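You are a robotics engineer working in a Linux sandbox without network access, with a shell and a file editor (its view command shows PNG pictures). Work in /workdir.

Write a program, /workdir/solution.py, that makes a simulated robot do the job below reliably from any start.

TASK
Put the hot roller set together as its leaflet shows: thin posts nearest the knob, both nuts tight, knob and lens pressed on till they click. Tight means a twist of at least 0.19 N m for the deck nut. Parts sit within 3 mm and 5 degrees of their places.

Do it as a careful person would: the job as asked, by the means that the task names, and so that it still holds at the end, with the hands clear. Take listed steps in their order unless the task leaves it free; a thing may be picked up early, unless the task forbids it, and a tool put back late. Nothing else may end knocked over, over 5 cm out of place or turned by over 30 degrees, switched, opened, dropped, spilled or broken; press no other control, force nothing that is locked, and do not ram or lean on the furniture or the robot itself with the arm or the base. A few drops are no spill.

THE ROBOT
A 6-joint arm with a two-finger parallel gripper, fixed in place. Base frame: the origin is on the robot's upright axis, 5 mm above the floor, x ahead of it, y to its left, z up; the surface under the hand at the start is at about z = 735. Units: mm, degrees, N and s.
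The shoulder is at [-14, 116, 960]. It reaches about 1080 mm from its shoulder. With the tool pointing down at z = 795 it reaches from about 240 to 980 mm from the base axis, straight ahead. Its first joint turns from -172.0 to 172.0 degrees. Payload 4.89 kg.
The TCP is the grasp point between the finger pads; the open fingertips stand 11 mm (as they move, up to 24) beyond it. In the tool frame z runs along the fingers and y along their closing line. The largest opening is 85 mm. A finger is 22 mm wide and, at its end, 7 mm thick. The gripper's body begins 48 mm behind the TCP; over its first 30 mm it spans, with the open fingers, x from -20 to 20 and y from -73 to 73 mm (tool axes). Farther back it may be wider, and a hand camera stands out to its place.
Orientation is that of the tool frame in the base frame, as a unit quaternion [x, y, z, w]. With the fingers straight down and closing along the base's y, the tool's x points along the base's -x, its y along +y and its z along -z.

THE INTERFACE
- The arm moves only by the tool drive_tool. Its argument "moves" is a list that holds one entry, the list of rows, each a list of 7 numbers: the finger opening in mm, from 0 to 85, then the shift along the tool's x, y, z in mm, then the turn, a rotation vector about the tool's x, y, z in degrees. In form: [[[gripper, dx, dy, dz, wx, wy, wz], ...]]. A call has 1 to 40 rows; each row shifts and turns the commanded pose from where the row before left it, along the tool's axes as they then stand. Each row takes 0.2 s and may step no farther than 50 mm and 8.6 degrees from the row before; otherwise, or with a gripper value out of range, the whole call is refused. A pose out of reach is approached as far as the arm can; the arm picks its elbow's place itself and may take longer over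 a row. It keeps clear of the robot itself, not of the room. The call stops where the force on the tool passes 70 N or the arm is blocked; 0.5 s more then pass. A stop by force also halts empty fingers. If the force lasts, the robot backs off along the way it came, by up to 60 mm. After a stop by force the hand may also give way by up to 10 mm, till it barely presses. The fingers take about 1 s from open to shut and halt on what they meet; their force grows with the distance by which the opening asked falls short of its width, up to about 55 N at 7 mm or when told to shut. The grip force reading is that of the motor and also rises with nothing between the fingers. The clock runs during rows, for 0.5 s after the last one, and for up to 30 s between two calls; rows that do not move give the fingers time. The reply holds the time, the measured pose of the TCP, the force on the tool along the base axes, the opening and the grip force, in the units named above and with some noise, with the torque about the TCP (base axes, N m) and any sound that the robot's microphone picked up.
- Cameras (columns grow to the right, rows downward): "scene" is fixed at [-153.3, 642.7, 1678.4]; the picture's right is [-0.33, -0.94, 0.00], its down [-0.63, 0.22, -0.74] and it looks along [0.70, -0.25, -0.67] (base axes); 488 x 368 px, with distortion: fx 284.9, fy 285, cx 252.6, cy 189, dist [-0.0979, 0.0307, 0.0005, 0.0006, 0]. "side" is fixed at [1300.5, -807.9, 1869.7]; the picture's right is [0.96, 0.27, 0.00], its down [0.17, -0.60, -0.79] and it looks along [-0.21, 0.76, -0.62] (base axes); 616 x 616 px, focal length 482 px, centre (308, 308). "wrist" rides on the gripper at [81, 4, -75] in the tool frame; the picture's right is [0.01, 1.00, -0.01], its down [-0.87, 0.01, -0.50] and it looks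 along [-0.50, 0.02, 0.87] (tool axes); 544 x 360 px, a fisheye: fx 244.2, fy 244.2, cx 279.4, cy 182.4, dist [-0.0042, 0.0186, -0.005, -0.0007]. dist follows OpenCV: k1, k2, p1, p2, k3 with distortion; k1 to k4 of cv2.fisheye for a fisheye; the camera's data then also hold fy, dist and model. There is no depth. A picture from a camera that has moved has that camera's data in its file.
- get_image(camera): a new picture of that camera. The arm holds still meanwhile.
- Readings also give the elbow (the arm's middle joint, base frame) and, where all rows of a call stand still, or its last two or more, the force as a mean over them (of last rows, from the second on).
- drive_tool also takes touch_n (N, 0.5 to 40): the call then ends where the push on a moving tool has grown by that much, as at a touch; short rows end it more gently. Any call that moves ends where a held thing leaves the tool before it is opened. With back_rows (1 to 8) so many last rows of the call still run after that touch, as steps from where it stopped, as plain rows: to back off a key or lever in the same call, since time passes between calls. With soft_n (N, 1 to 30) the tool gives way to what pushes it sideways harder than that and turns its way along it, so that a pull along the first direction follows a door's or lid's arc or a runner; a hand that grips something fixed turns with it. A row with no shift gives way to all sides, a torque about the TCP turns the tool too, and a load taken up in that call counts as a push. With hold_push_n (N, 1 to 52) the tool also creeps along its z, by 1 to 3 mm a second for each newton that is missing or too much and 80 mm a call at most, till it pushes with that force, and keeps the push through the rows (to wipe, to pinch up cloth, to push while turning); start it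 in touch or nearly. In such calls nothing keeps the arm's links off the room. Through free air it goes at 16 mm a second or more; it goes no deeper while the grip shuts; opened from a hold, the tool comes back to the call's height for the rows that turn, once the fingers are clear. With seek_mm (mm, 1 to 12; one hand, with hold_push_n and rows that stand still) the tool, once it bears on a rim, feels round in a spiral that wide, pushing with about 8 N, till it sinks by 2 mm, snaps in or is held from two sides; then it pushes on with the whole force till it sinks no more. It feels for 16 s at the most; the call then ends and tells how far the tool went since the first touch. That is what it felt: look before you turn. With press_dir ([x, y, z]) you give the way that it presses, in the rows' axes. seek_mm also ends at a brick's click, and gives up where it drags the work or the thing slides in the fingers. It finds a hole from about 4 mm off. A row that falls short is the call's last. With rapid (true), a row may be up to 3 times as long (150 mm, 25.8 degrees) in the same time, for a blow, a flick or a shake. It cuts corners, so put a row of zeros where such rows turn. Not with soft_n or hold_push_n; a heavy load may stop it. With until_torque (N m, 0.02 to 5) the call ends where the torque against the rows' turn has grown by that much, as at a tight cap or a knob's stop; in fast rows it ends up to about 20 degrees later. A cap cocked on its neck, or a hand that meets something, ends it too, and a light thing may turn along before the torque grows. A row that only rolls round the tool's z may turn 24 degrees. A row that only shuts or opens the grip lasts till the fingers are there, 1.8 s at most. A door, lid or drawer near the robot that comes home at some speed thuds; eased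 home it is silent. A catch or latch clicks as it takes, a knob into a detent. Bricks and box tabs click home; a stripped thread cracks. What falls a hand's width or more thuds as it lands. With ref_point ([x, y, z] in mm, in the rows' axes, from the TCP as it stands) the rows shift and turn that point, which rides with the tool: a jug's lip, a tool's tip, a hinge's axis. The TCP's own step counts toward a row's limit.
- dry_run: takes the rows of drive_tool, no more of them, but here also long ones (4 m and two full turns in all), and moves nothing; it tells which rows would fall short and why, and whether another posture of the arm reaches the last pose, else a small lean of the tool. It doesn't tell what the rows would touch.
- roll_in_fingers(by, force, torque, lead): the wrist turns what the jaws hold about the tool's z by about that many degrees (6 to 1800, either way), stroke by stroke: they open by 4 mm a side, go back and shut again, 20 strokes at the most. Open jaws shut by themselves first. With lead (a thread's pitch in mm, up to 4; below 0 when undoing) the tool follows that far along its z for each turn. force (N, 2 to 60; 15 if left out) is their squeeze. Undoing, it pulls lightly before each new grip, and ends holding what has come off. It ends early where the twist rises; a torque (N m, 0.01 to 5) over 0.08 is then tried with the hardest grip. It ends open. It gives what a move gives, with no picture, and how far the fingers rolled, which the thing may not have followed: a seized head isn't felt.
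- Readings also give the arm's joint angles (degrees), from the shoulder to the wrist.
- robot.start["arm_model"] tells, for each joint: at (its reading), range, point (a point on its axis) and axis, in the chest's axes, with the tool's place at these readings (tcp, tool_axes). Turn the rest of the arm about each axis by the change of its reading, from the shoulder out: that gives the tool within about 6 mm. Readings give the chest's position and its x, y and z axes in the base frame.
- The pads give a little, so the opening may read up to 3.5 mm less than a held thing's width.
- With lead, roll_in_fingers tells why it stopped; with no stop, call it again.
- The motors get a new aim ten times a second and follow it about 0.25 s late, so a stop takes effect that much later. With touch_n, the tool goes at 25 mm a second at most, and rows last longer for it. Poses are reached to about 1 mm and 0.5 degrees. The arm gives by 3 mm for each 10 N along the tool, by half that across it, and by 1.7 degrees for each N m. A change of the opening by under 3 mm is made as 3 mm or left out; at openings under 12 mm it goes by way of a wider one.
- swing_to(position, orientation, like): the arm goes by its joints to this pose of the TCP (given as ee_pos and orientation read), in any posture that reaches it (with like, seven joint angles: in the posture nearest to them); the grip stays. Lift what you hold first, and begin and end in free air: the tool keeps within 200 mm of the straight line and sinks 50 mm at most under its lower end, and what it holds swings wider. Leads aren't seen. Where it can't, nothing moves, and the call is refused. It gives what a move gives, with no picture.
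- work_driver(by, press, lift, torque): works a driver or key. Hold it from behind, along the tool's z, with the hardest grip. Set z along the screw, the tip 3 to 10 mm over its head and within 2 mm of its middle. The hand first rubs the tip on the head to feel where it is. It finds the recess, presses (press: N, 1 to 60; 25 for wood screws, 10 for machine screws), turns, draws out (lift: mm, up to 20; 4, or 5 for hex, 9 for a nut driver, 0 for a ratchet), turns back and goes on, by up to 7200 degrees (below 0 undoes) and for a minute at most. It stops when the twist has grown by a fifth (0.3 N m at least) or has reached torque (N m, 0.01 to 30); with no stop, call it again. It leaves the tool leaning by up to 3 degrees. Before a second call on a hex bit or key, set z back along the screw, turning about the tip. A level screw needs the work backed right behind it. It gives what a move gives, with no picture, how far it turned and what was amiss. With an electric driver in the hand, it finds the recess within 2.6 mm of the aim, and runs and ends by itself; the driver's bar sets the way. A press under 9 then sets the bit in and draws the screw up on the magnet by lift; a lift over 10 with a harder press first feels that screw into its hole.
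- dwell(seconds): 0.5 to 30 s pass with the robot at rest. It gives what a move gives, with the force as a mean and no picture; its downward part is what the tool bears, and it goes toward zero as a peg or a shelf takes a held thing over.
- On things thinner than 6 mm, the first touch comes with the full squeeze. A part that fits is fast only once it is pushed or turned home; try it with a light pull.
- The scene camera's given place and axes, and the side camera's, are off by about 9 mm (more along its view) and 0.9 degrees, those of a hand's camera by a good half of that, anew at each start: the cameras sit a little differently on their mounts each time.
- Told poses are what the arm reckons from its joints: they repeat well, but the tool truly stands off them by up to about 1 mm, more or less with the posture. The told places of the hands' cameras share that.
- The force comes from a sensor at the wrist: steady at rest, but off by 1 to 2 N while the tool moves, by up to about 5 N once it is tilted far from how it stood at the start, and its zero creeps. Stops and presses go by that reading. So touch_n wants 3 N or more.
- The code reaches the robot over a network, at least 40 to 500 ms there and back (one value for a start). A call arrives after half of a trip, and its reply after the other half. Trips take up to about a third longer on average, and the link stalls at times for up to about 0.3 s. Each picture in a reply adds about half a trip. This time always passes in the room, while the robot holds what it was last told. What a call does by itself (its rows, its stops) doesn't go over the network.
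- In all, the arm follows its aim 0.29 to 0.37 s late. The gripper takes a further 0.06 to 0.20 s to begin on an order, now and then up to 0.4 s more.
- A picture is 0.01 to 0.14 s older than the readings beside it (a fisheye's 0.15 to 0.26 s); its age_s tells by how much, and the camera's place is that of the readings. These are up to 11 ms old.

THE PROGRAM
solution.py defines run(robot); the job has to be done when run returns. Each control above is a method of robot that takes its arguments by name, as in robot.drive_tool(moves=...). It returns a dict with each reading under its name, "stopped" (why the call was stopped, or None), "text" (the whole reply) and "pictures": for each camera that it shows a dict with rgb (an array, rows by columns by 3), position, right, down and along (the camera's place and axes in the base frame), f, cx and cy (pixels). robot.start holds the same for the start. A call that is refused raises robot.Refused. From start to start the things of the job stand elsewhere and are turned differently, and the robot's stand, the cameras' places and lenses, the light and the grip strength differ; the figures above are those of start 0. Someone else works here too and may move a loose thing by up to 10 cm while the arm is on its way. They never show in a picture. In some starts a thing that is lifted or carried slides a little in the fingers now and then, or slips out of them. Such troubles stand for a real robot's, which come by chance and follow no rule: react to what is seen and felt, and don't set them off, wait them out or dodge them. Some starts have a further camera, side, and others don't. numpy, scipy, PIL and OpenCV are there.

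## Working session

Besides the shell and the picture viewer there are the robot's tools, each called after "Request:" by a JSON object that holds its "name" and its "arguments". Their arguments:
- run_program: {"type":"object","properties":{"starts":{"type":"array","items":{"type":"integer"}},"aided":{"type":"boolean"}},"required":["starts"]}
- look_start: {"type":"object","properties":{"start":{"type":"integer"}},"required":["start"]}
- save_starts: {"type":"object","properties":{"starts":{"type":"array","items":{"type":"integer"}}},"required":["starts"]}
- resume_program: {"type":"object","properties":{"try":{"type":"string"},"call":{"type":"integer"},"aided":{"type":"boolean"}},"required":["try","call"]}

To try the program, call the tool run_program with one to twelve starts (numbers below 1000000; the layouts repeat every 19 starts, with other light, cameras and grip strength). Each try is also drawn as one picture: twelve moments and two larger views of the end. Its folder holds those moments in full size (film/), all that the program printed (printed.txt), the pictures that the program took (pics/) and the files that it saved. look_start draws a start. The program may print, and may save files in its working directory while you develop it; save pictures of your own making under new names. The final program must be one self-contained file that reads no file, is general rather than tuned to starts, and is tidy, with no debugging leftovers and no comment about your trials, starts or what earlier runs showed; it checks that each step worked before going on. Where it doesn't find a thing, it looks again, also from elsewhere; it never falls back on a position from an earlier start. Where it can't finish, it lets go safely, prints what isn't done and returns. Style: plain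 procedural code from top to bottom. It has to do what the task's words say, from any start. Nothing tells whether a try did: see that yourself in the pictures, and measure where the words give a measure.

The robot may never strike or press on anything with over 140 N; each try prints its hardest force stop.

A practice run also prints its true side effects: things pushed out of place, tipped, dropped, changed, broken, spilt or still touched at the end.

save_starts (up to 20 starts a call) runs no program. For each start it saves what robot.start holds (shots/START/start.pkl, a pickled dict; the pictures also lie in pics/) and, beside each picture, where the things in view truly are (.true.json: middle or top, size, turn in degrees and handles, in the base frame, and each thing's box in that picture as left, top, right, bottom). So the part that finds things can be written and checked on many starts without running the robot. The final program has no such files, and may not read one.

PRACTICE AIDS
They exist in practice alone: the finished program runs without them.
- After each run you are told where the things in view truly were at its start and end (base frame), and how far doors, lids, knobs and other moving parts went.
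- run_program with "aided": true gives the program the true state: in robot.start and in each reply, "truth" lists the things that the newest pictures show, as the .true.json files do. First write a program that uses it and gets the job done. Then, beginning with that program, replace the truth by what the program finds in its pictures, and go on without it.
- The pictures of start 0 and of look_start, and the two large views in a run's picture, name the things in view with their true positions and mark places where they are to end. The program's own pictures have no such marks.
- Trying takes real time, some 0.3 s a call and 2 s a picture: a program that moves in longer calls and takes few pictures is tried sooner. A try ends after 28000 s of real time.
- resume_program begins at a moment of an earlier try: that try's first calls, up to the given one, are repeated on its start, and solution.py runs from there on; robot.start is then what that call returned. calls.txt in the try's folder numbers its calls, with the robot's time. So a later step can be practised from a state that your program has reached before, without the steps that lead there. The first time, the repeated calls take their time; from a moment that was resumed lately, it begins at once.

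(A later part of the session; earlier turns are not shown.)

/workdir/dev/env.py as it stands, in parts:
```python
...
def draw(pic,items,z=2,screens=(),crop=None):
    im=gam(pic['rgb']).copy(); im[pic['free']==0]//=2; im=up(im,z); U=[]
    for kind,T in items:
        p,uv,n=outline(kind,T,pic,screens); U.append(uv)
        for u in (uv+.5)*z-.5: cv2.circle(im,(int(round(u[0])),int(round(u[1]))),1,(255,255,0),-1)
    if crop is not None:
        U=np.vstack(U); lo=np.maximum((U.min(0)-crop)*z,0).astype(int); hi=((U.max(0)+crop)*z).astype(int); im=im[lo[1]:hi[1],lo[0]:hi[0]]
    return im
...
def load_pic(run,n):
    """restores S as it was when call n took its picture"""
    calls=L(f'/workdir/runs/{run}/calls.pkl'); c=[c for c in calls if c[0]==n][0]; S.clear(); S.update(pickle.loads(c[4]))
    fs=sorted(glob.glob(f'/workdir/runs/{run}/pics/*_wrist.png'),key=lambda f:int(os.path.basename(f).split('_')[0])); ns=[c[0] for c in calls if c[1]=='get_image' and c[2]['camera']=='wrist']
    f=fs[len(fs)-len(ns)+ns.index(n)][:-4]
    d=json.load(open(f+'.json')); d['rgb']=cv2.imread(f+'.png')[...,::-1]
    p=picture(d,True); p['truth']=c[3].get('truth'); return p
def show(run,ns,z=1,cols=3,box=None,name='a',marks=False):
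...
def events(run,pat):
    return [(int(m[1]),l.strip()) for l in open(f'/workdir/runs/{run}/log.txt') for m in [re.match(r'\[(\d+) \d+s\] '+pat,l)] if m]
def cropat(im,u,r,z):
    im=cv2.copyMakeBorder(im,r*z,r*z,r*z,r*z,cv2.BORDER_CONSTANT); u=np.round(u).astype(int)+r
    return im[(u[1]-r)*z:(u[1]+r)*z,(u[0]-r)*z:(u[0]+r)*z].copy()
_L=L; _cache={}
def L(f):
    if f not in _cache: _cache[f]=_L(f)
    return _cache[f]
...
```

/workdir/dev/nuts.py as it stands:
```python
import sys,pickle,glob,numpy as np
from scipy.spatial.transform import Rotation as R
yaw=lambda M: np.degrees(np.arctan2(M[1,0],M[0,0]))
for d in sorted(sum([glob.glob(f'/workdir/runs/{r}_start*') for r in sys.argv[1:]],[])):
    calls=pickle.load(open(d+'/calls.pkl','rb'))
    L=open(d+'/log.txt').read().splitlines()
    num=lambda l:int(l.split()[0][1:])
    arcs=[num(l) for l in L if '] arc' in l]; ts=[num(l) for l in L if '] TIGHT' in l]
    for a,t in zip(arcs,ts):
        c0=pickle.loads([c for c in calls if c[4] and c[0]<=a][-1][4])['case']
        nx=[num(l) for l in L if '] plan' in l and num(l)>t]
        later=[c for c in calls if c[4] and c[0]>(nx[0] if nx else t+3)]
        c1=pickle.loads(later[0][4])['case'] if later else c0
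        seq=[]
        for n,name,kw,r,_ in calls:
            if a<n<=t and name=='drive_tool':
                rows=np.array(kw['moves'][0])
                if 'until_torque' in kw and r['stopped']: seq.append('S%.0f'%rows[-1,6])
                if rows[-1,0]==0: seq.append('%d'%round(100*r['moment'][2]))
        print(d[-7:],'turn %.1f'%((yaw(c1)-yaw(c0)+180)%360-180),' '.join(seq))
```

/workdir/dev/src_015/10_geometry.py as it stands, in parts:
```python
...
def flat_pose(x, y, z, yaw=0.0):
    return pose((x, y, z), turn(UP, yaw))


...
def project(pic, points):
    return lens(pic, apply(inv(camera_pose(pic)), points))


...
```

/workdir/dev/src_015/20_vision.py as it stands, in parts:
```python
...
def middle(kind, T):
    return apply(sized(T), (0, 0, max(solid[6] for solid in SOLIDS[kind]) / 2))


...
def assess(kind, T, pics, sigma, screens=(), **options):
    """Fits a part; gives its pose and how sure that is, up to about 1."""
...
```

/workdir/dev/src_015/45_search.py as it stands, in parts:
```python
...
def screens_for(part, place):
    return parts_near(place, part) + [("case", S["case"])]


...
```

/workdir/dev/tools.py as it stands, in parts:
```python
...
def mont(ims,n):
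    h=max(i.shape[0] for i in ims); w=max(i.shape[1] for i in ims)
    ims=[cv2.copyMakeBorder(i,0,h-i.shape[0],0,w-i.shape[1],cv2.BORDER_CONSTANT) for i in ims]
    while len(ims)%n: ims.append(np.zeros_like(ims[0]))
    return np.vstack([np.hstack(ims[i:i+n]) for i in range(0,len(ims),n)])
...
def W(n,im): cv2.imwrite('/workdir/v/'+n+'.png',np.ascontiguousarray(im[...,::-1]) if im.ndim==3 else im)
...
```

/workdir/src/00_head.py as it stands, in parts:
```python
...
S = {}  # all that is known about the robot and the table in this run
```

Request:
{"name": "run_program", "arguments": {"starts": [44,45,50,51,52,53,54,55,56,57], "aided": true}}

```text
start 44: the program ran to its end; ended at 1210 s after 575 calls; force stops 0; side effects: none; picture: runs/016_start44/film.png
truly, at the start (base frame, mm): roller case middle [599.0, 472.0, 758.0], turned -56.0 degrees; thin post heater middle [396.0, 675.0, 765.0], turned 125.0 degrees; small hot roller middle [476.0, 163.0, 762.0], turned 13.0 degrees; small hot roller middle [440.0, 379.0, 762.0], turned -79.0 degrees; small hot roller middle [410.0, 324.0, 762.0], turned 31.0 degrees; medium post heater middle [322.0, 366.0, 765.0], turned 53.0 degrees; medium hot roller middle [715.0, 324.0, 762.0], turned -164.0 degrees; medium hot roller middle [639.0, 222.0, 762.0], turned -142.0 degrees; medium hot roller middle [834.0, 387.0, 762.0], turned -10.0 degrees; thick post heater middle [299.0, 640.0, 765.0], turned 160.0 degrees; large hot roller middle [738.0, 133.0, 762.0], turned 17.0 degrees; large hot roller middle [591.0, 131.0, 762.0], turned -137.0 degrees; large hot roller middle [531.0, 261.0, 762.0], turned 7.0 degrees; roller deck middle [914.0, 244.0, 744.0], turned 44.0 degrees;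 roller lid middle [448.0, 815.0, 779.0], turned -32.0 degrees; deck nut middle [304.0, 446.0, 740.0], turned 146.0 degrees
truly, at the end (base frame, mm): roller case middle [598.0, 473.0, 758.0], turned -59.0 degrees; thin post heater middle [571.0, 457.0, 779.0], turned 121.0 degrees; small hot roller middle [599.0, 410.0, 795.0], turned 15.0 degrees; small hot roller middle [542.0, 504.0, 795.0], turned -77.0 degrees; small hot roller middle [570.0, 456.0, 795.0], turned 17.0 degrees; medium post heater middle [617.0, 485.0, 779.0], turned 121.0 degrees; medium hot roller middle [589.0, 532.0, 795.0], turned -148.0 degrees; medium hot roller middle [645.0, 438.0, 795.0], turned -82.0 degrees; medium hot roller middle [618.0, 485.0, 795.0], turned 50.0 degrees; thick post heater middle [665.0, 514.0, 779.0], turned 121.0 degrees; large hot roller middle [665.0, 514.0, 795.0], turned 2.0 degrees; large hot roller middle [693.0, 467.0, 795.0], turned -150.0 degrees; large hot roller middle [636.0, 560.0, 795.0], turned 54.0 degrees; roller deck middle [617.0, 485.0, 772.0], turned -59.0 degrees; roller lid middle [618.0, 486.0, 812.0], turned -59.0 degrees; deck nut middle [563.0, 575.0, 773.0], turned -21.0 degrees
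Looking again: the thick heater slipped.
Looking again: the fingers missed the large roller.
Looking again: the knob slipped.
The hot roller set is put together.

start 45: the program ran to its end; ended at 1404 s after 613 calls; force stops 0; side effects: none; picture: runs/016_start45/film.png
truly, at the start (base frame, mm): roller case middle [526.0, 390.0, 761.0], turned -64.0 degrees; thin post heater middle [173.0, 404.0, 768.0], turned -54.0 degrees; small hot roller middle [605.0, 179.0, 765.0], turned -20.0 degrees; small hot roller middle [635.0, 62.0, 765.0], turned -11.0 degrees; small hot roller middle [452.0, 171.0, 765.0], turned 63.0 degrees; medium post heater middle [427.0, 623.0, 768.0], turned -139.0 degrees; medium hot roller middle [509.0, 125.0, 765.0], turned 129.0 degrees; medium hot roller middle [413.0, 128.0, 765.0], turned 159.0 degrees; medium hot roller middle [686.0, 87.0, 765.0], turned -174.0 degrees; thick post heater middle [320.0, 537.0, 768.0], turned -34.0 degrees; large hot roller middle [629.0, -20.0, 765.0], turned -27.0 degrees; large hot roller middle [323.0, 347.0, 765.0], turned 35.0 degrees; large hot roller middle [667.0, 206.0, 765.0], turned 165.0 degrees; roller deck middle [862.0, 234.0, 747.0], turned 39.0 degrees; roller lid middle [453.0, 827.0, 783.0], turned 51.0 degrees; deck nut middle [113.0, 512.0, 743.0], turned 175.0 degrees
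truly, at the end (base frame, mm): roller case middle [526.0, 390.0, 761.0], turned -66.0 degrees; thin post heater middle [496.0, 376.0, 783.0], turned -66.0 degrees; small hot roller middle [496.0, 377.0, 798.0], turned -26.0 degrees; small hot roller middle [518.0, 325.0, 798.0], turned -17.0 degrees; small hot roller middle [473.0, 428.0, 798.0], turned 87.0 degrees; medium post heater middle [547.0, 399.0, 783.0], turned 114.0 degrees; medium hot roller middle [525.0, 450.0, 798.0], turned 168.0 degrees; medium hot roller middle [547.0, 399.0, 798.0], turned 139.0 degrees; medium hot roller middle [570.0, 348.0, 798.0], turned 165.0 degrees; thick post heater middle [598.0, 422.0, 783.0], turned -66.0 degrees; large hot roller middle [621.0, 371.0, 798.0], turned -33.0 degrees; large hot roller middle [598.0, 422.0, 798.0], turned -16.0 degrees; large hot roller middle [576.0, 472.0, 798.0], turned -171.0 degrees; roller deck middle [547.0, 399.0, 775.0], turned -67.0 degrees; roller lid middle [547.0, 399.0, 816.0], turned 24.0 degrees; deck nut middle [590.0, 301.0, 776.0], turned -115.0 degrees
Looking again: the thin heater slipped.
Looking again: the thick heater did not go into its place.
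Looking again: the fingers missed the nut.
Looking again: the knob slipped.
The hot roller set is put together.

start 50: the program ran to its end; ended at 1171 s after 536 calls; force stops 0; side effects: none; picture: runs/016_start50/film.png
truly, at the start (base frame, mm): roller case middle [646.0, 83.0, 762.0], turned -91.0 degrees; thin post heater middle [389.0, 46.0, 769.0], turned -94.0 degrees; small hot roller middle [681.0, -122.0, 766.0], turned -119.0 degrees; small hot roller middle [377.0, -247.0, 766.0], turned -147.0 degrees; small hot roller middle [494.0, -428.0, 766.0], turned -109.0 degrees; medium post heater middle [563.0, 296.0, 769.0], turned -107.0 degrees; medium hot roller middle [536.0, -224.0, 766.0], turned 103.0 degrees; medium hot roller middle [465.0, -280.0, 766.0], turned -129.0 degrees; medium hot roller middle [780.0, -79.0, 766.0], turned -66.0 degrees; thick post heater middle [457.0, 249.0, 769.0], turned -147.0 degrees; large hot roller middle [638.0, -289.0, 766.0], turned 107.0 degrees; large hot roller middle [528.0, -147.0, 766.0], turned -33.0 degrees; large hot roller middle [487.0, -29.0, 766.0], turned 66.0 degrees; roller deck middle [797.0, -251.0, 748.0], turned 101.0 degrees; roller lid middle [763.0, 400.0, 782.0], turned -94.0 degrees; deck nut middle [639.0, 399.0, 745.0], turned 78.0 degrees
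truly, at the end (base frame, mm): roller case middle [371.0, 311.0, 762.0], turned -57.0 degrees; thin post heater middle [345.0, 294.0, 782.0], turned 123.0 degrees; small hot roller middle [681.0, -122.0, 766.0], turned -119.0 degrees; small hot roller middle [377.0, -247.0, 766.0], turned -147.0 degrees; small hot roller middle [494.0, -428.0, 766.0], turned -109.0 degrees; medium post heater middle [388.0, 322.0, 782.0], turned -57.0 degrees; medium hot roller middle [536.0, -224.0, 766.0], turned 103.0 degrees; medium hot roller middle [465.0, -280.0, 766.0], turned -129.0 degrees; medium hot roller middle [780.0, -79.0, 766.0], turned -66.0 degrees; thick post heater middle [431.0, 351.0, 782.0], turned -57.0 degrees; large hot roller middle [638.0, -289.0, 766.0], turned 107.0 degrees; large hot roller middle [528.0, -147.0, 766.0], turned -33.0 degrees; large hot roller middle [487.0, -29.0, 766.0], turned 66.0 degrees; roller deck middle [389.0, 322.0, 775.0], turned -57.0 degrees; roller lid middle [763.0, 401.0, 782.0], turned -94.0 degrees; deck nut middle [334.0, 405.0, 776.0], turned 90.0 degrees
Looking again: the thin heater slipped.
Looking again: the thin heater is not where it was.
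Looking again: the medium heater slipped.
Looking again: the nut slipped.
Looking again: the nut slipped.
Looking again: the nut is not where it was.
Looking again: the case was not found again.
Looking again: the case was not found again.
Looking again: the case was not found again.
Looking again: the case was not found again.
Looking again: the case was not found again.
Looking again: the case was not found again.
Looking again: the case was not found again.
Looking again: the case was not found again.
Looking again: the case was not found again.
Stopped: gave up on the nut.
Not done: nut, large roller, large roller, large roller, medium roller, medium roller, medium roller, small roller, small roller, small roller, lens, knob, lid.

start 51: the program ran to its end; ended at 1682 s after 670 calls; force stops 0; side effects: none; picture: runs/016_start51/film.png
truly, at the start (base frame, mm): roller case middle [586.0, 399.0, 771.0], turned 44.0 degrees; thin post heater middle [319.0, 480.0, 778.0], turned -32.0 degrees; small hot roller middle [459.0, 188.0, 775.0], turned -142.0 degrees; small hot roller middle [651.0, 112.0, 775.0], turned -136.0 degrees; small hot roller middle [424.0, 243.0, 775.0], turned 60.0 degrees; medium post heater middle [374.0, 535.0, 778.0], turned -44.0 degrees; medium hot roller middle [628.0, 202.0, 775.0], turned -101.0 degrees; medium hot roller middle [757.0, 278.0, 775.0], turned -180.0 degrees; medium hot roller middle [736.0, 222.0, 775.0], turned -10.0 degrees; thick post heater middle [461.0, 641.0, 778.0], turned 30.0 degrees; large hot roller middle [520.0, 174.0, 775.0], turned 11.0 degrees; large hot roller middle [849.0, 28.0, 775.0], turned 70.0 degrees; large hot roller middle [534.0, -26.0, 775.0], turned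 41.0 degrees; roller deck middle [928.0, 263.0, 757.0], turned -137.0 degrees; roller lid middle [386.0, 771.0, 793.0], turned 136.0 degrees; deck nut middle [193.0, 581.0, 753.0], turned 59.0 degrees
truly, at the end (base frame, mm): roller case middle [587.0, 399.0, 771.0], turned 44.0 degrees; thin post heater middle [609.0, 375.0, 793.0], turned -137.0 degrees; small hot roller middle [610.0, 375.0, 808.0], turned -144.0 degrees; small hot roller middle [650.0, 414.0, 808.0], turned -137.0 degrees; small hot roller middle [569.0, 337.0, 808.0], turned 59.0 degrees; medium post heater middle [571.0, 415.0, 793.0], turned -137.0 degrees; medium hot roller middle [530.0, 377.0, 808.0], turned -106.0 degrees; medium hot roller middle [611.0, 454.0, 808.0], turned -57.0 degrees; medium hot roller middle [571.0, 415.0, 808.0], turned -12.0 degrees; thick post heater middle [533.0, 456.0, 793.0], turned -136.0 degrees; large hot roller middle [492.0, 417.0, 808.0], turned 164.0 degrees; large hot roller middle [533.0, 455.0, 808.0], turned 114.0 degrees; large hot roller middle [573.0, 494.0, 808.0], turned 100.0 degrees; roller deck middle [572.0, 416.0, 786.0], turned 44.0 degrees; roller lid middle [571.0, 416.0, 826.0], turned 134.0 degrees; deck nut middle [648.0, 490.0, 786.0], turned 175.0 degrees
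Looking again: the nut slipped.
Looking again: the large roller slipped.
Looking again: the fingers missed the large roller.
Looking again: the medium roller slipped.
Looking again: the medium roller slipped.
Looking again: the lens slipped.
The hot roller set is put together.

start 52: the program ran to its end; ended at 1338 s after 637 calls; force stops 0; side effects: none; picture: runs/016_start52/film.png
truly, at the start (base frame, mm): roller case middle [476.0, 444.0, 768.0], turned -54.0 degrees; thin post heater middle [267.0, 334.0, 774.0], turned -53.0 degrees; small hot roller middle [709.0, 90.0, 772.0], turned -33.0 degrees; small hot roller middle [520.0, 248.0, 772.0], turned -144.0 degrees; small hot roller middle [550.0, 139.0, 772.0], turned 158.0 degrees; medium post heater middle [161.0, 514.0, 774.0], turned 32.0 degrees; medium hot roller middle [752.0, 115.0, 772.0], turned 97.0 degrees; medium hot roller middle [567.0, 25.0, 772.0], turned -4.0 degrees; medium hot roller middle [613.0, 341.0, 772.0], turned 134.0 degrees; thick post heater middle [275.0, 592.0, 774.0], turned -20.0 degrees; large hot roller middle [445.0, 190.0, 772.0], turned -19.0 degrees; large hot roller middle [696.0, 34.0, 772.0], turned -15.0 degrees; large hot roller middle [698.0, 198.0, 772.0], turned -156.0 degrees; roller deck middle [883.0, 257.0, 755.0], turned -131.0 degrees; roller lid middle [418.0, 812.0, 788.0], turned -110.0 degrees; deck nut middle [65.0, 540.0, 751.0], turned 36.0 degrees
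truly, at the end (base frame, mm): roller case middle [476.0, 444.0, 768.0], turned -54.0 degrees; thin post heater middle [451.0, 426.0, 788.0], turned -53.0 degrees; small hot roller middle [482.0, 385.0, 802.0], turned 33.0 degrees; small hot roller middle [421.0, 466.0, 802.0], turned -122.0 degrees; small hot roller middle [451.0, 425.0, 802.0], turned -135.0 degrees; medium post heater middle [492.0, 456.0, 788.0], turned -53.0 degrees; medium hot roller middle [492.0, 456.0, 802.0], turned 20.0 degrees; medium hot roller middle [522.0, 416.0, 802.0], turned 3.0 degrees; medium hot roller middle [462.0, 497.0, 802.0], turned 46.0 degrees; thick post heater middle [533.0, 487.0, 788.0], turned -53.0 degrees; large hot roller middle [503.0, 528.0, 802.0], turned 32.0 degrees; large hot roller middle [564.0, 445.0, 802.0], turned 111.0 degrees; large hot roller middle [534.0, 487.0, 802.0], turned -76.0 degrees; roller deck middle [492.0, 457.0, 781.0], turned -53.0 degrees; roller lid middle [493.0, 457.0, 818.0], turned -143.0 degrees; deck nut middle [550.0, 378.0, 782.0], turned 159.0 degrees
Looking again: the thick heater slipped.
Looking again: the medium roller slipped.
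Looking again: the medium roller slipped.
Looking again: the lens slipped.
The hot roller set is put together.

start 53: the program ran to its end; ended at 2251 s after 1093 calls; force stops 0; side effects: hr lens on the floor; mini foot was pushed out of place; picture: runs/016_start53/film.png
truly, at the start (base frame, mm): roller case middle [669.0, -352.0, 770.0], turned -121.0 degrees; thin post heater middle [633.0, -52.0, 777.0], turned 89.0 degrees; small hot roller middle [340.0, -543.0, 774.0], turned -23.0 degrees; small hot roller middle [502.0, -323.0, 774.0], turned -97.0 degrees; small hot roller middle [295.0, -497.0, 774.0], turned 48.0 degrees; medium post heater middle [858.0, -139.0, 777.0], turned 33.0 degrees; medium hot roller middle [451.0, -497.0, 774.0], turned -78.0 degrees; medium hot roller middle [589.0, -605.0, 774.0], turned -139.0 degrees; medium hot roller middle [637.0, -516.0, 774.0], turned 108.0 degrees; thick post heater middle [748.0, -112.0, 777.0], turned -172.0 degrees; large hot roller middle [301.0, -409.0, 774.0], turned 179.0 degrees; large hot roller middle [491.0, -232.0, 774.0], turned 156.0 degrees; large hot roller middle [581.0, -515.0, 774.0], turned -152.0 degrees; roller deck middle [555.0, -738.0, 756.0], turned 142.0 degrees; roller lid middle [1047.0, -230.0, 791.0], turned 39.0 degrees; deck nut middle [704.0, 42.0, 753.0], turned 56.0 degrees
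truly, at the end (base frame, mm): roller case middle [668.0, -351.0, 770.0], turned -121.0 degrees; thin post heater middle [640.0, -335.0, 791.0], turned 59.0 degrees; small hot roller middle [640.0, -335.0, 806.0], turned -9.0 degrees; small hot roller middle [669.0, -289.0, 806.0], turned -97.0 degrees; small hot roller middle [612.0, -381.0, 806.0], turned -140.0 degrees; medium post heater middle [688.0, -363.0, 791.0], turned 59.0 degrees; medium hot roller middle [659.0, -410.0, 806.0], turned -93.0 degrees; medium hot roller middle [688.0, -363.0, 806.0], turned -153.0 degrees; medium hot roller middle [715.0, -317.0, 806.0], turned -177.0 degrees; thick post heater middle [734.0, -390.0, 791.0], turned -121.0 degrees; large hot roller middle [707.0, -436.0, 806.0], turned 163.0 degrees; large hot roller middle [734.0, -391.0, 806.0], turned -141.0 degrees; large hot roller middle [762.0, -343.0, 806.0], turned -164.0 degrees; roller deck middle [687.0, -362.0, 784.0], turned -120.0 degrees; roller lid middle [1047.0, -230.0, 791.0], turned 39.0 degrees; deck nut middle [634.0, -453.0, 785.0], turned 114.0 degrees
Looking again: the medium heater slipped.
Looking again: the large roller slipped.
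Looking again: the large roller slipped.
Looking again: the large roller slipped.
Looking again: the small roller slipped.
Looking again: the lens slipped.
Stopped: gave up on the lens.
Not done: lens, knob, lid.

start 54: the program ran to its end; ended at 1579 s after 683 calls; force stops 0; side effects: none; picture: runs/016_start54/film.png
truly, at the start (base frame, mm): roller case middle [685.0, 74.0, 767.0], turned -81.0 degrees; thin post heater middle [509.0, 276.0, 773.0], turned 98.0 degrees; small hot roller middle [381.0, -21.0, 770.0], turned -61.0 degrees; small hot roller middle [355.0, -98.0, 770.0], turned -75.0 degrees; small hot roller middle [722.0, -130.0, 770.0], turned -49.0 degrees; medium post heater middle [373.0, 271.0, 773.0], turned 73.0 degrees; medium hot roller middle [695.0, -267.0, 770.0], turned 179.0 degrees; medium hot roller middle [458.0, -366.0, 770.0], turned 100.0 degrees; medium hot roller middle [504.0, 73.0, 770.0], turned -96.0 degrees; thick post heater middle [631.0, 404.0, 773.0], turned 77.0 degrees; large hot roller middle [667.0, -402.0, 770.0], turned -81.0 degrees; large hot roller middle [571.0, -282.0, 770.0], turned 165.0 degrees; large hot roller middle [566.0, -143.0, 770.0], turned -36.0 degrees; roller deck middle [852.0, -250.0, 753.0], turned -65.0 degrees; roller lid middle [892.0, 421.0, 786.0], turned -99.0 degrees; deck nut middle [808.0, -77.0, 750.0], turned 165.0 degrees
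truly, at the end (base frame, mm): roller case middle [685.0, 74.0, 767.0], turned -81.0 degrees; thin post heater middle [655.0, 69.0, 786.0], turned 99.0 degrees; small hot roller middle [647.0, 120.0, 801.0], turned -36.0 degrees; small hot roller middle [664.0, 18.0, 801.0], turned -50.0 degrees; small hot roller middle [656.0, 69.0, 801.0], turned 8.0 degrees; medium post heater middle [706.0, 77.0, 786.0], turned 99.0 degrees; medium hot roller middle [707.0, 76.0, 801.0], turned 174.0 degrees; medium hot roller middle [714.0, 27.0, 801.0], turned 144.0 degrees; medium hot roller middle [698.0, 128.0, 801.0], turned -87.0 degrees; thick post heater middle [757.0, 86.0, 786.0], turned 99.0 degrees; large hot roller middle [765.0, 35.0, 801.0], turned -177.0 degrees; large hot roller middle [757.0, 85.0, 801.0], turned -110.0 degrees; large hot roller middle [749.0, 136.0, 801.0], turned -27.0 degrees; roller deck middle [706.0, 77.0, 780.0], turned -81.0 degrees; roller lid middle [707.0, 78.0, 817.0], turned -81.0 degrees; deck nut middle [691.0, 175.0, 780.0], turned 161.0 degrees
Looking again: the deck slipped.
Looking again: the deck is not where it was.
Looking again: the nut slipped.
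Looking again: the fingers missed the large roller.
Looking again: the large roller slipped.
Looking again: the medium roller slipped.
The hot roller set is put together.

start 55: the program ran to its end; ended at 2081 s after 863 calls; force stops 0; side effects: none; picture: runs/016_start55/film.png
truly, at the start (base frame, mm): roller case middle [433.0, 528.0, 764.0], turned -43.0 degrees; thin post heater middle [0.0, 590.0, 770.0], turned 88.0 degrees; small hot roller middle [625.0, 221.0, 767.0], turned 24.0 degrees; small hot roller middle [625.0, 587.0, 767.0], turned -103.0 degrees; small hot roller middle [560.0, 370.0, 767.0], turned 13.0 degrees; medium post heater middle [204.0, 623.0, 770.0], turned 9.0 degrees; medium hot roller middle [482.0, 182.0, 767.0], turned 85.0 degrees; medium hot roller middle [360.0, 193.0, 767.0], turned 156.0 degrees; medium hot roller middle [335.0, 376.0, 767.0], turned -177.0 degrees; thick post heater middle [281.0, 696.0, 770.0], turned -2.0 degrees; large hot roller middle [493.0, 333.0, 767.0], turned 158.0 degrees; large hot roller middle [296.0, 407.0, 767.0], turned -72.0 degrees; large hot roller middle [437.0, 203.0, 767.0], turned -108.0 degrees; roller deck middle [776.0, 352.0, 750.0], turned -43.0 degrees; roller lid middle [365.0, 943.0, 784.0], turned -143.0 degrees; deck nut middle [93.0, 431.0, 746.0], turned 112.0 degrees
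truly, at the end (base frame, mm): roller case middle [431.0, 526.0, 764.0], turned -43.0 degrees; thin post heater middle [410.0, 504.0, 784.0], turned 137.0 degrees; small hot roller middle [448.0, 468.0, 799.0], turned 25.0 degrees; small hot roller middle [410.0, 503.0, 799.0], turned -55.0 degrees; small hot roller middle [371.0, 539.0, 799.0], turned 30.0 degrees; medium post heater middle [447.0, 542.0, 784.0], turned -43.0 degrees; medium hot roller middle [486.0, 506.0, 799.0], turned 87.0 degrees; medium hot roller middle [446.0, 543.0, 799.0], turned 139.0 degrees; medium hot roller middle [408.0, 579.0, 799.0], turned 148.0 degrees; thick post heater middle [483.0, 580.0, 784.0], turned 137.0 degrees; large hot roller middle [483.0, 581.0, 799.0], turned -109.0 degrees; large hot roller middle [444.0, 618.0, 799.0], turned 110.0 degrees; large hot roller middle [521.0, 543.0, 799.0], turned -127.0 degrees; roller deck middle [447.0, 542.0, 777.0], turned -43.0 degrees; roller lid middle [446.0, 542.0, 816.0], turned 137.0 degrees; deck nut middle [520.0, 472.0, 778.0], turned -113.0 degrees
Looking again: the medium heater slipped.
Looking again: the thick heater slipped.
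Looking again: the deck slipped.
Looking again: the nut slipped.
Looking again: the large roller slipped.
Looking again: the large roller slipped.
Looking again: the large roller slipped.
Looking again: the medium roller slipped.
Looking again: the lens slipped.
Looking again: the lid slipped.
The hot roller set is put together.

start 56: the program ran to its end; ended at 1868 s after 851 calls; force stops 0; side effects: none; picture: runs/016_start56/film.png
truly, at the start (base frame, mm): roller case middle [405.0, 639.0, 772.0], turned -50.0 degrees; thin post heater middle [93.0, 516.0, 779.0], turned 153.0 degrees; small hot roller middle [325.0, 424.0, 776.0], turned -49.0 degrees; small hot roller middle [549.0, 523.0, 776.0], turned 151.0 degrees; small hot roller middle [746.0, 262.0, 776.0], turned 165.0 degrees; medium post heater middle [112.0, 841.0, 779.0], turned 41.0 degrees; medium hot roller middle [540.0, 390.0, 776.0], turned 81.0 degrees; medium hot roller middle [514.0, 167.0, 776.0], turned 150.0 degrees; medium hot roller middle [599.0, 583.0, 776.0], turned -116.0 degrees; thick post heater middle [280.0, 736.0, 779.0], turned -136.0 degrees; large hot roller middle [485.0, 303.0, 776.0], turned -39.0 degrees; large hot roller middle [478.0, 380.0, 776.0], turned 2.0 degrees; large hot roller middle [654.0, 544.0, 776.0], turned 63.0 degrees; roller deck middle [849.0, 480.0, 759.0], turned 37.0 degrees; roller lid middle [290.0, 948.0, 792.0], turned -55.0 degrees; deck nut middle [33.0, 647.0, 756.0], turned 87.0 degrees
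truly, at the end (base frame, mm): roller case middle [407.0, 640.0, 772.0], turned -51.0 degrees; thin post heater middle [383.0, 621.0, 792.0], turned 130.0 degrees; small hot roller middle [352.0, 659.0, 806.0], turned -40.0 degrees; small hot roller middle [384.0, 621.0, 806.0], turned -170.0 degrees; small hot roller middle [415.0, 583.0, 806.0], turned -140.0 degrees; medium post heater middle [422.0, 653.0, 792.0], turned -50.0 degrees; medium hot roller middle [390.0, 691.0, 806.0], turned 105.0 degrees; medium hot roller middle [423.0, 654.0, 806.0], turned -126.0 degrees; medium hot roller middle [454.0, 614.0, 806.0], turned -30.0 degrees; thick post heater middle [461.0, 685.0, 792.0], turned 130.0 degrees; large hot roller middle [461.0, 685.0, 806.0], turned 31.0 degrees; large hot roller middle [428.0, 723.0, 806.0], turned 41.0 degrees; large hot roller middle [493.0, 646.0, 806.0], turned 135.0 degrees; roller deck middle [423.0, 653.0, 785.0], turned -51.0 degrees; roller lid middle [423.0, 653.0, 821.0], turned -50.0 degrees; deck nut middle [483.0, 579.0, 786.0], turned 161.0 degrees
Looking again: the thin heater slipped.
Looking again: the deck slipped.
Looking again: the nut slipped.
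Looking again: the large roller slipped.
Looking again: the large roller is not where it was.
Looking again: the medium roller slipped.
Looking again: the medium roller slipped.
Looking again: the knob slipped.
The hot roller set is put together.

start 57: the program ran to its end; ended at 1717 s after 851 calls; force stops 0; side effects: none; picture: runs/016_start57/film.png
truly, at the start (base frame, mm): roller case middle [646.0, 257.0, 759.0], turned -45.0 degrees; thin post heater middle [398.0, 243.0, 766.0], turned 74.0 degrees; small hot roller middle [622.0, -54.0, 763.0], turned 115.0 degrees; small hot roller middle [809.0, -113.0, 763.0], turned 76.0 degrees; small hot roller middle [631.0, 46.0, 763.0], turned 60.0 degrees; medium post heater middle [468.0, 447.0, 766.0], turned 83.0 degrees; medium hot roller middle [469.0, 45.0, 763.0], turned 85.0 degrees; medium hot roller middle [715.0, -14.0, 763.0], turned 11.0 degrees; medium hot roller middle [739.0, 28.0, 763.0], turned -63.0 degrees; thick post heater middle [210.0, 350.0, 766.0], turned 114.0 degrees; large hot roller middle [773.0, 376.0, 763.0], turned -165.0 degrees; large hot roller middle [882.0, 24.0, 763.0], turned 118.0 degrees; large hot roller middle [757.0, -49.0, 763.0], turned -156.0 degrees; roller deck middle [1063.0, 167.0, 745.0], turned -47.0 degrees; roller lid middle [511.0, 658.0, 779.0], turned -42.0 degrees; deck nut middle [556.0, 384.0, 742.0], turned 26.0 degrees
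truly, at the end (base frame, mm): roller case middle [646.0, 257.0, 759.0], turned -44.0 degrees; thin post heater middle [624.0, 235.0, 779.0], turned 135.0 degrees; small hot roller middle [622.0, -54.0, 763.0], turned 115.0 degrees; small hot roller middle [809.0, -113.0, 763.0], turned 76.0 degrees; small hot roller middle [631.0, 46.0, 763.0], turned 60.0 degrees; medium post heater middle [661.0, 273.0, 779.0], turned 136.0 degrees; medium hot roller middle [624.0, 309.0, 794.0], turned 116.0 degrees; medium hot roller middle [662.0, 273.0, 794.0], turned 26.0 degrees; medium hot roller middle [677.0, 181.0, 794.0], turned -60.0 degrees; thick post heater middle [699.0, 310.0, 779.0], turned -45.0 degrees; large hot roller middle [661.0, 347.0, 794.0], turned -164.0 degrees; large hot roller middle [699.0, 310.0, 794.0], turned -6.0 degrees; large hot roller middle [736.0, 273.0, 794.0], turned -140.0 degrees; roller deck middle [661.0, 273.0, 773.0], turned -45.0 degrees; roller lid middle [511.0, 658.0, 779.0], turned -42.0 degrees; deck nut middle [589.0, 344.0, 773.0], turned -34.0 degrees
Looking again: the thick heater slipped.
Looking again: the large roller slipped.
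Looking again: the medium roller slipped.
Stopped: gave up on the medium roller.
Not done: medium roller, small roller, small roller, small roller, lens, knob, lid.
```

```bash
cd /workdir && python3 dev/nuts.py 016; grep -v '   >' runs/016_start50/log.txt | awk '/TIGHT/{f=1} f' | cut -c1-250 | head -42
```

```text
start44 turn -2.0 S7 5 12 -1 8 21 -4 11 12 33
start44 turn -1.4 S7 16 1 -5 18 13 6 24 34
start45 turn -1.0 S7 -1 2 7 9 18 15 19 37
start45 turn -1.1 S7 0 0 10 -14 13 24 20 21
start50 turn 0.1 S7 4 -5 17 15 25 26 28 36 38
start51 turn 0.0 S7 4 7 14 33 21 30
start51 turn 0.1 S7 3 -2 23 25 25 41
start52 turn 0.0 S7 -8 -4 15 14 20 19 28 31 29
start52 turn 0.1 S7 3 1 13 19 17 26 30 33
start53 turn 0.2 S7 11 13 11 18 21 21 19 33
start53 turn -0.3 S7 -8 -7 -5 18 -2 34 28 22
start54 turn -0.0 S7 8 -10 -1 24 32 33 18
start54 turn 0.1 S7 5 4 13 -8 -4 2 6 28 16 17
start55 turn 0.6 S7 13 17 3 22 24 18 30 21 29
start55 turn -0.5 S7 0 -6 4 17 22 16 10 1 39
start56 turn -0.1 S7 -6 -4 11 18 10 5 30 36
start56 turn -0.2 S7 2 -2 3 6 -2 15 14 23 26 21
start57 turn 0.2 S7 6 5 1 1 0 33 18 42
start57 turn 0.0 S7 9 12 17 7 23 29 -18
[336 802s] TIGHT 0.36 -1.114
[340 809s] INSPECT nut 0.68 [0.19 0.13 0.4 ] 0.2 ERR[ 0.39  0.24 -0.01] truetilt 0 
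[340 809s] plan nut 238 12.23 (np.float64(0.0), np.float64(13.0))
[342 823s] relocate nut 0.82 0.52 [ 0.21 -0.15  0.    0.    0.    0.  ] ERR[-217.74  301.66  -31.12] truetilt 0
[345 831s] gripped 25.5 25.915 [ 0.08 -0.57  0.46  0.    0.    0.33]
[347 834s] held nut 0.73 [ 0.27 -0.53  0.02 -0.   -0.   -0.  ] tilt 0.06 ERR[-217.38  301.75   80.46] truetilt 0 0.73
[347 834s] FORCED DROP nut 14
[350 843s] TROUBLE the nut slipped
[359 859s] clues nut [(array([678.,  -7., 778.]), 0.63), (array([ 863., -352.,  848.]), 0.35), (array([648.,  68., 778.]), 0.29)]
[367 872s] identify nut fill 0.615 sure 0.6 tilt 90.102 low 30.258 [677.26  -5.84 780.91] ERR[   9.26 -187.84    4.91] truetilt 0 [(np.float64(0.6), 90), (np.float64(0.59), 90), (np.float64(0.58), 90), (np.float64(0.32), 80), (np.float64(0.29), 150)]
[367 872s] plan nut 7 inf None
[367 872s] way round nut 66.628 pick lean 19.898 put lean -20.0 (np.float64(25.914987855234727), np.float64(38.91498785523473))
[369 880s] relocate nut 0.72 0.72 [-0.    0.21  0.26 -0.08  0.   -0.  ] ERR[   8.97 -187.65    4.91] truetilt 0
[372 892s] gripped 26.9 25.915 [-0.22 -1.94 -0.05  0.9  -0.09  0.41]
[374 894s] held nut 0.76 [-0.33 -0.88 -0.44  0.02 -0.19 -2.74] tilt 90.93 ERR[  12.16 -175.78   69.75] truetilt 19 0.67
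[377 902s] lowered nut 29.893 tilt 90.039
[379 905s] plan nut 16 inf None
[379 905s] way round nut 12.647 pick lean 35.0 put lean -55.0 (np.float64(25.914987855234727), np.float64(38.91498785523473))
[381 909s] relocate nut 0.19 0.19 [-0.    1.18 -0.48 -0.86 -0.    0.  ] ERR[ 108.01 -145.95  -25.38] truetilt 0
[381 909s] TROUBLE the nut is not where it was
[391 927s] case 0.01 [-0. -0.  0.  0.  0. -0.] ERR[ 275.05 -228.23   -0.32] -33.6 truetilt 0
[399 941s] TROUBLE the case was not found again
[408 957s] case 0.01 [-0.   -0.19  0.    0.    0.   -0.08] ERR[ 274.86 -228.2    -0.32] -33.7 truetilt 0
[416 970s] TROUBLE the case was not found again
[425 986s] case 0.0 [-0.   -0.28  0.    0.    0.   -0.12] ERR[ 274.77 -228.18   -0.32] -33.8 truetilt 0
[433 998s] TROUBLE the case was not found again
[442 1014s] case 0.01 [-0.   -0.43  0.    0.    0.   -0.19] ERR[ 274.62 -228.15   -0.32] -33.8 truetilt 0
[450 1027s] TROUBLE the case was not found again
[459 1043s] case 0.01 [-0.   -0.04  0.    0.    0.   -0.02] ERR[ 275.01 -228.22   -0.32] -33.7 truetilt 0
[467 1055s] TROUBLE the case was not found again
[476 1071s] case 0.01 [-0.   -0.3   0.    0.    0.   -0.12] ERR[ 274.75 -228.18   -0.32] -33.8 truetilt 0
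[484 1084s] TROUBLE the case was not found again
[493 1100s] case 0.0 [-0.   -0.28  0.    0.    0.   -0.12] ERR[ 274.77 -228.18   -0.32] -33.8 truetilt 0
[501 1112s] TROUBLE the case was not found again
[510 1128s] case 0.01 [-0.   -0.17  0.    0.    0.   -0.07] ERR[ 274.88 -228.2    -0.32] -33.7 truetilt 0
[518 1141s] TROUBLE the case was not found again
[527 1157s] case 0.01 [-0.07 -0.31  0.    0.    0.   -0.17] ERR[ 274.74 -228.09   -0.32] -33.8 truetilt 0
[535 1169s] TROUBLE the case was not found again
[535 1169s] STOPPED gave up on the nut
[536 1171s] LEFT ['nut', 'large roller', 'large roller', 'large roller', 'medium roller', 'medium roller', 'medium roller', 'small roller', 'small roller', 'small roller', 'lens', 'knob', 'lid']
[536 1171s] cpu 145.989
```

```bash
cd /workdir && grep -v '   >' runs/016_start57/log.txt | awk '/FORCED DROP medium roller/{f=1} f' | cut -c1-250 | head -16
```

```text
[411 942s] FORCED DROP medium roller 5
[414 950s] TROUBLE the medium roller slipped
[423 962s] relocate knob 0.84 0.57 [ 0.02 -0.01  0.    0.    0.    0.  ] 
[423 962s] clues medium roller [(array([682., 178., 775.]), 0.36)]
[431 976s] identify medium roller fill 0.395 sure 0.356 tilt 171.579 low 30.495 [680.07 180.89 795.4 ] ERR[ 3.07 -0.11  1.4 ] truetilt 0 [(np.float64(0.36), 170), (np.float64(0.34), 170), (np.float64(0.34), 10), (np.float64(0.33), 170), (np.float64(0
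[431 976s] plan medium roller 223 6.087 (np.float64(8.537736562175269e-07), np.float64(13.0))
[433 983s] relocate medium roller 0.82 0.82 [-0.26  0.37  0.    0.    0.    0.  ] ERR[-0.29  0.83  0.21] truetilt 0
[436 991s] gripped 26.6 27.31 [-0.16  0.12  0.33  0.17  0.44 -0.05]
[438 993s] held medium roller 0.72 [-0.42  0.37  0.15 -0.03  0.56 -0.  ] tilt 0.49 ERR[0.05 0.04 0.4 ] truetilt 0 0.7
[440 996s] held medium roller 0.68 [-0.3   0.16  0.24 -0.03 -0.07 -0.  ] tilt 0.23 ERR[-0.43  0.79  0.48] truetilt 1 0.65
[442 998s] held medium roller 0.7 [-0.05 -0.06  0.   -0.01 -0.03  0.  ] tilt 0.25 ERR[-0.11  0.72  0.51] truetilt 1 0.7
[444 1004s] touch -0.207
[448 1010s] INSPECT medium roller 0.78 [0.32 0.22 0.33] 0.1 ERR[0.15 0.77 0.75] truetilt 0 
[448 1010s] plan medium roller 236 6.227 (np.float64(8.537736562175269e-07), np.float64(13.0))
[450 1015s] relocate medium roller 0.81 0.81 [-0.2   0.32  0.    0.    0.    0.  ] ERR[-0.13  0.25  0.21] truetilt 0
[453 1022s] gripped 27.4 27.31 [-0.18  0.2  -0.07  0.08 -0.24  0.06]
```

```bash
cd /workdir && python3 - <<'E'
exec(open('dev/env.py').read())
show('016_start50',[365,369,374,381],z=1,cols=2,marks=False)
for n,name,kw,r,_ in L('runs/016_start50/calls.pkl'):
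    if 370<=n<=379: print(n,name,r['ee_pos'],r['contact_force'],r['moment'],r['opening'])
E
grep -v '   >' runs/016_start57/log.txt | awk '/FORCED DROP medium roller/{f=1} f' | cut -c1-200 | sed -n 21,32p
```

```text
370 drive_tool [684.6, -33.4, 838.5] [-0.9, -0.4, 1.7] [-0.02, -0.2, -0.02] 38.8
371 drive_tool [680.9, -18.4, 795.9] [-1.1, -0.1, 1.0] [0.01, -0.2, -0.03] 38.8
372 drive_tool [679.0, -19.2, 796.3] [-8.1, -0.7, 2.7] [-0.17, 0.29, 0.03] 26.9
373 drive_tool [679.8, -18.2, 872.9] [-2.3, 1.4, -12.1] [-0.28, -0.12, -0.26] 26.5
[465 1042s] INSPECT medium roller 0.77 [ 0.   -0.03  0.54] 0.1 ERR[-0.65  0.05  0.96] truetilt 0 
[489 1076s] clues medium roller [(array([676., 178., 785.]), 0.41)]
[497 1094s] identify medium roller fill 0.382 sure 0.359 tilt 171.801 low 31.537 [679.72 180.91 796.4 ] ERR[ 2.72 -0.09  2.4 ] truetilt 0 [(np.float64(0.36), 170), (np.float64(0.35), 10), (np.float64(
[521 1132s] clues medium roller [(array([676., 178., 785.]), 0.42)]
[529 1150s] identify medium roller fill 0.383 sure 0.36 tilt 171.468 low 29.811 [679.99 180.98 794.7 ] ERR[ 2.99 -0.02  0.7 ] truetilt 0 [(np.float64(0.36), 170), (np.float64(0.35), 170), (np.float64(
[553 1188s] clues medium roller [(array([676., 178., 785.]), 0.41)]
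[561 1206s] identify medium roller fill 0.383 sure 0.361 tilt 171.058 low 29.672 [680.11 180.74 794.64] ERR[ 3.11 -0.26  0.64] truetilt 0 [(np.float64(0.36), 170), (np.float64(0.35), 170), (np.float64
[585 1244s] clues medium roller [(array([681., 178., 780.]), 0.42)]
[593 1263s] identify medium roller fill 0.387 sure 0.369 tilt 172.918 low 34.506 [679.58 181.13 799.17] ERR[2.58 0.13 5.17] truetilt 0 [(np.float64(0.37), 170), (np.float64(0.36), 170), (np.float64(0.
[617 1301s] clues medium roller [(array([676., 178., 785.]), 0.41)]
[625 1319s] identify medium roller fill 0.383 sure 0.361 tilt 9.051 low 29.86 [680.23 180.87 794.84] ERR[ 3.23 -0.13  0.84] truetilt 0 [(np.float64(0.36), 10), (np.float64(0.35), 170), (np.float64(0.3
[649 1357s] clues medium roller [(array([676., 178., 785.]), 0.41)]Traceback (most recent call last):
  File "<stdin>", line 4, in <module>
KeyError: 'ee_pos'
```

View /workdir/v/a.png

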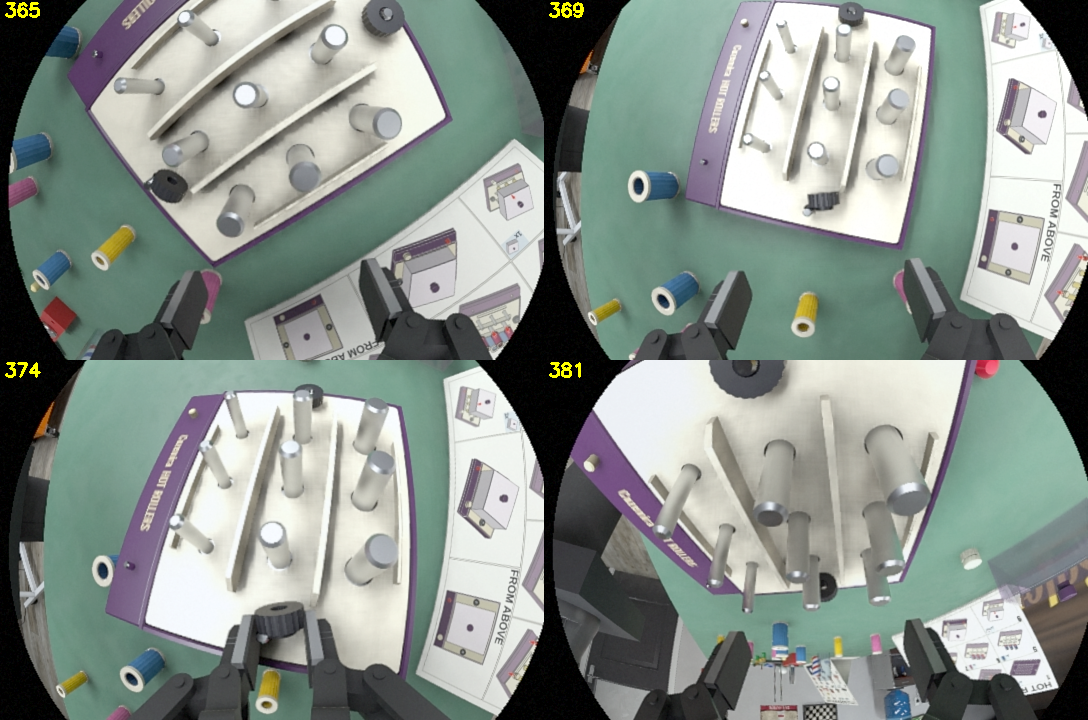

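```bash
cd /workdir && python3 - <<'E'
exec(open('dev/env.py').read())
R={}
for d in sorted(glob.glob('runs/01[456]_start*')):
    run=d[5:]; calls={c[0]:c for c in _L(d+'/calls.pkl')}
    for n,l in events(run,'held'):
        if any(m==n-2 for m,_ in events(run,'gripped')):
            k=re.match(r'.*held ([a-z ]+) ',l)[1].split()[-1]
            f=lambda i: calls[i][3].get('mean force',calls[i][3]['contact_force'])[2]
            R.setdefault(k,[]).append((f(n-1)-f(n-4),f(n-1)))
for k,v in R.items(): v=np.array(v); print(k,len(v),np.percentile(v[:,0],[0,2,50,98,100]),np.percentile(v[:,1],[0,2,50,98,100]))
pics=[load_pic('016_start57',n) for n in (491,493,495,497)]
T=flat_pose(677,181,794-29.15*S['scale'])
W('a',mont([cropat(draw(p,[('medium roller',T)],3,screens_for(None,T)),project(p,middle('medium roller',T)),50,3) for p in pics],4))
print(assess('medium roller',T,pics,(2,2,2,3,3,0),screens_for(None,T))[1])
E
tail -12 dev/env.py
```

```text
heater 118 [-5.3  -3.47 -1.9  -0.83 -0.2 ] [-4.5  -2.97 -1.45 -0.33  0.5 ]
deck 40 [-3.3  -3.22 -2.   -0.83 -0.6 ] [-3.7  -3.   -1.65 -0.31  0.  ]
nut 76 [-13.8  -1.7  -0.8   0.1   0.7] [-12.1   -1.7   -0.5    0.75   1.  ]
roller 316 [-2.5  -1.7  -0.9   0.17  0.6 ] [-3.4  -2.41 -0.5   1.    1.6 ]
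lens 35 [-1.5 -1.3 -0.6  0.4  0.6] [-2.5  -2.43 -0.2   0.8   0.8 ]
knob 36 [-1.6  -1.53 -0.6   0.1   0.1 ] [-2.   -1.79 -0.25  1.03  1.1 ]
lid 32 [-5.5  -5.31 -2.7  -1.22 -1.1 ] [-5.6  -5.35 -2.6  -0.39  0.6 ]
0.7406163579145355
    if f not in _cache: _cache[f]=_L(f)
    return _cache[f]
def clutter_of(run):
    global log
    f=f'/workdir/runs/{run}/clutter.pkl'
    if not os.path.exists(f):
        n=events(run,'calibrated')[0][0]; ns=[c[0] for c in L(f'/workdir/runs/{run}/calls.pkl') if c[1]=='get_image']
        pics=[load_pic(run,k) for k in ns if k<=n]; load_pic(run,ns[len(pics)]); S['parts']=[]; S['clutter']=cKDTree([(0,0,0)]); lg=log; log=lambda *a:0
        map_room(pics); log=lg; pickle.dump(S['clutter'].data,open(f,'wb'))
    return cKDTree(L(f))
def restore(run,n):
    c=clutter_of(run); p=load_pic(run,n); S['clutter']=c; return p
```

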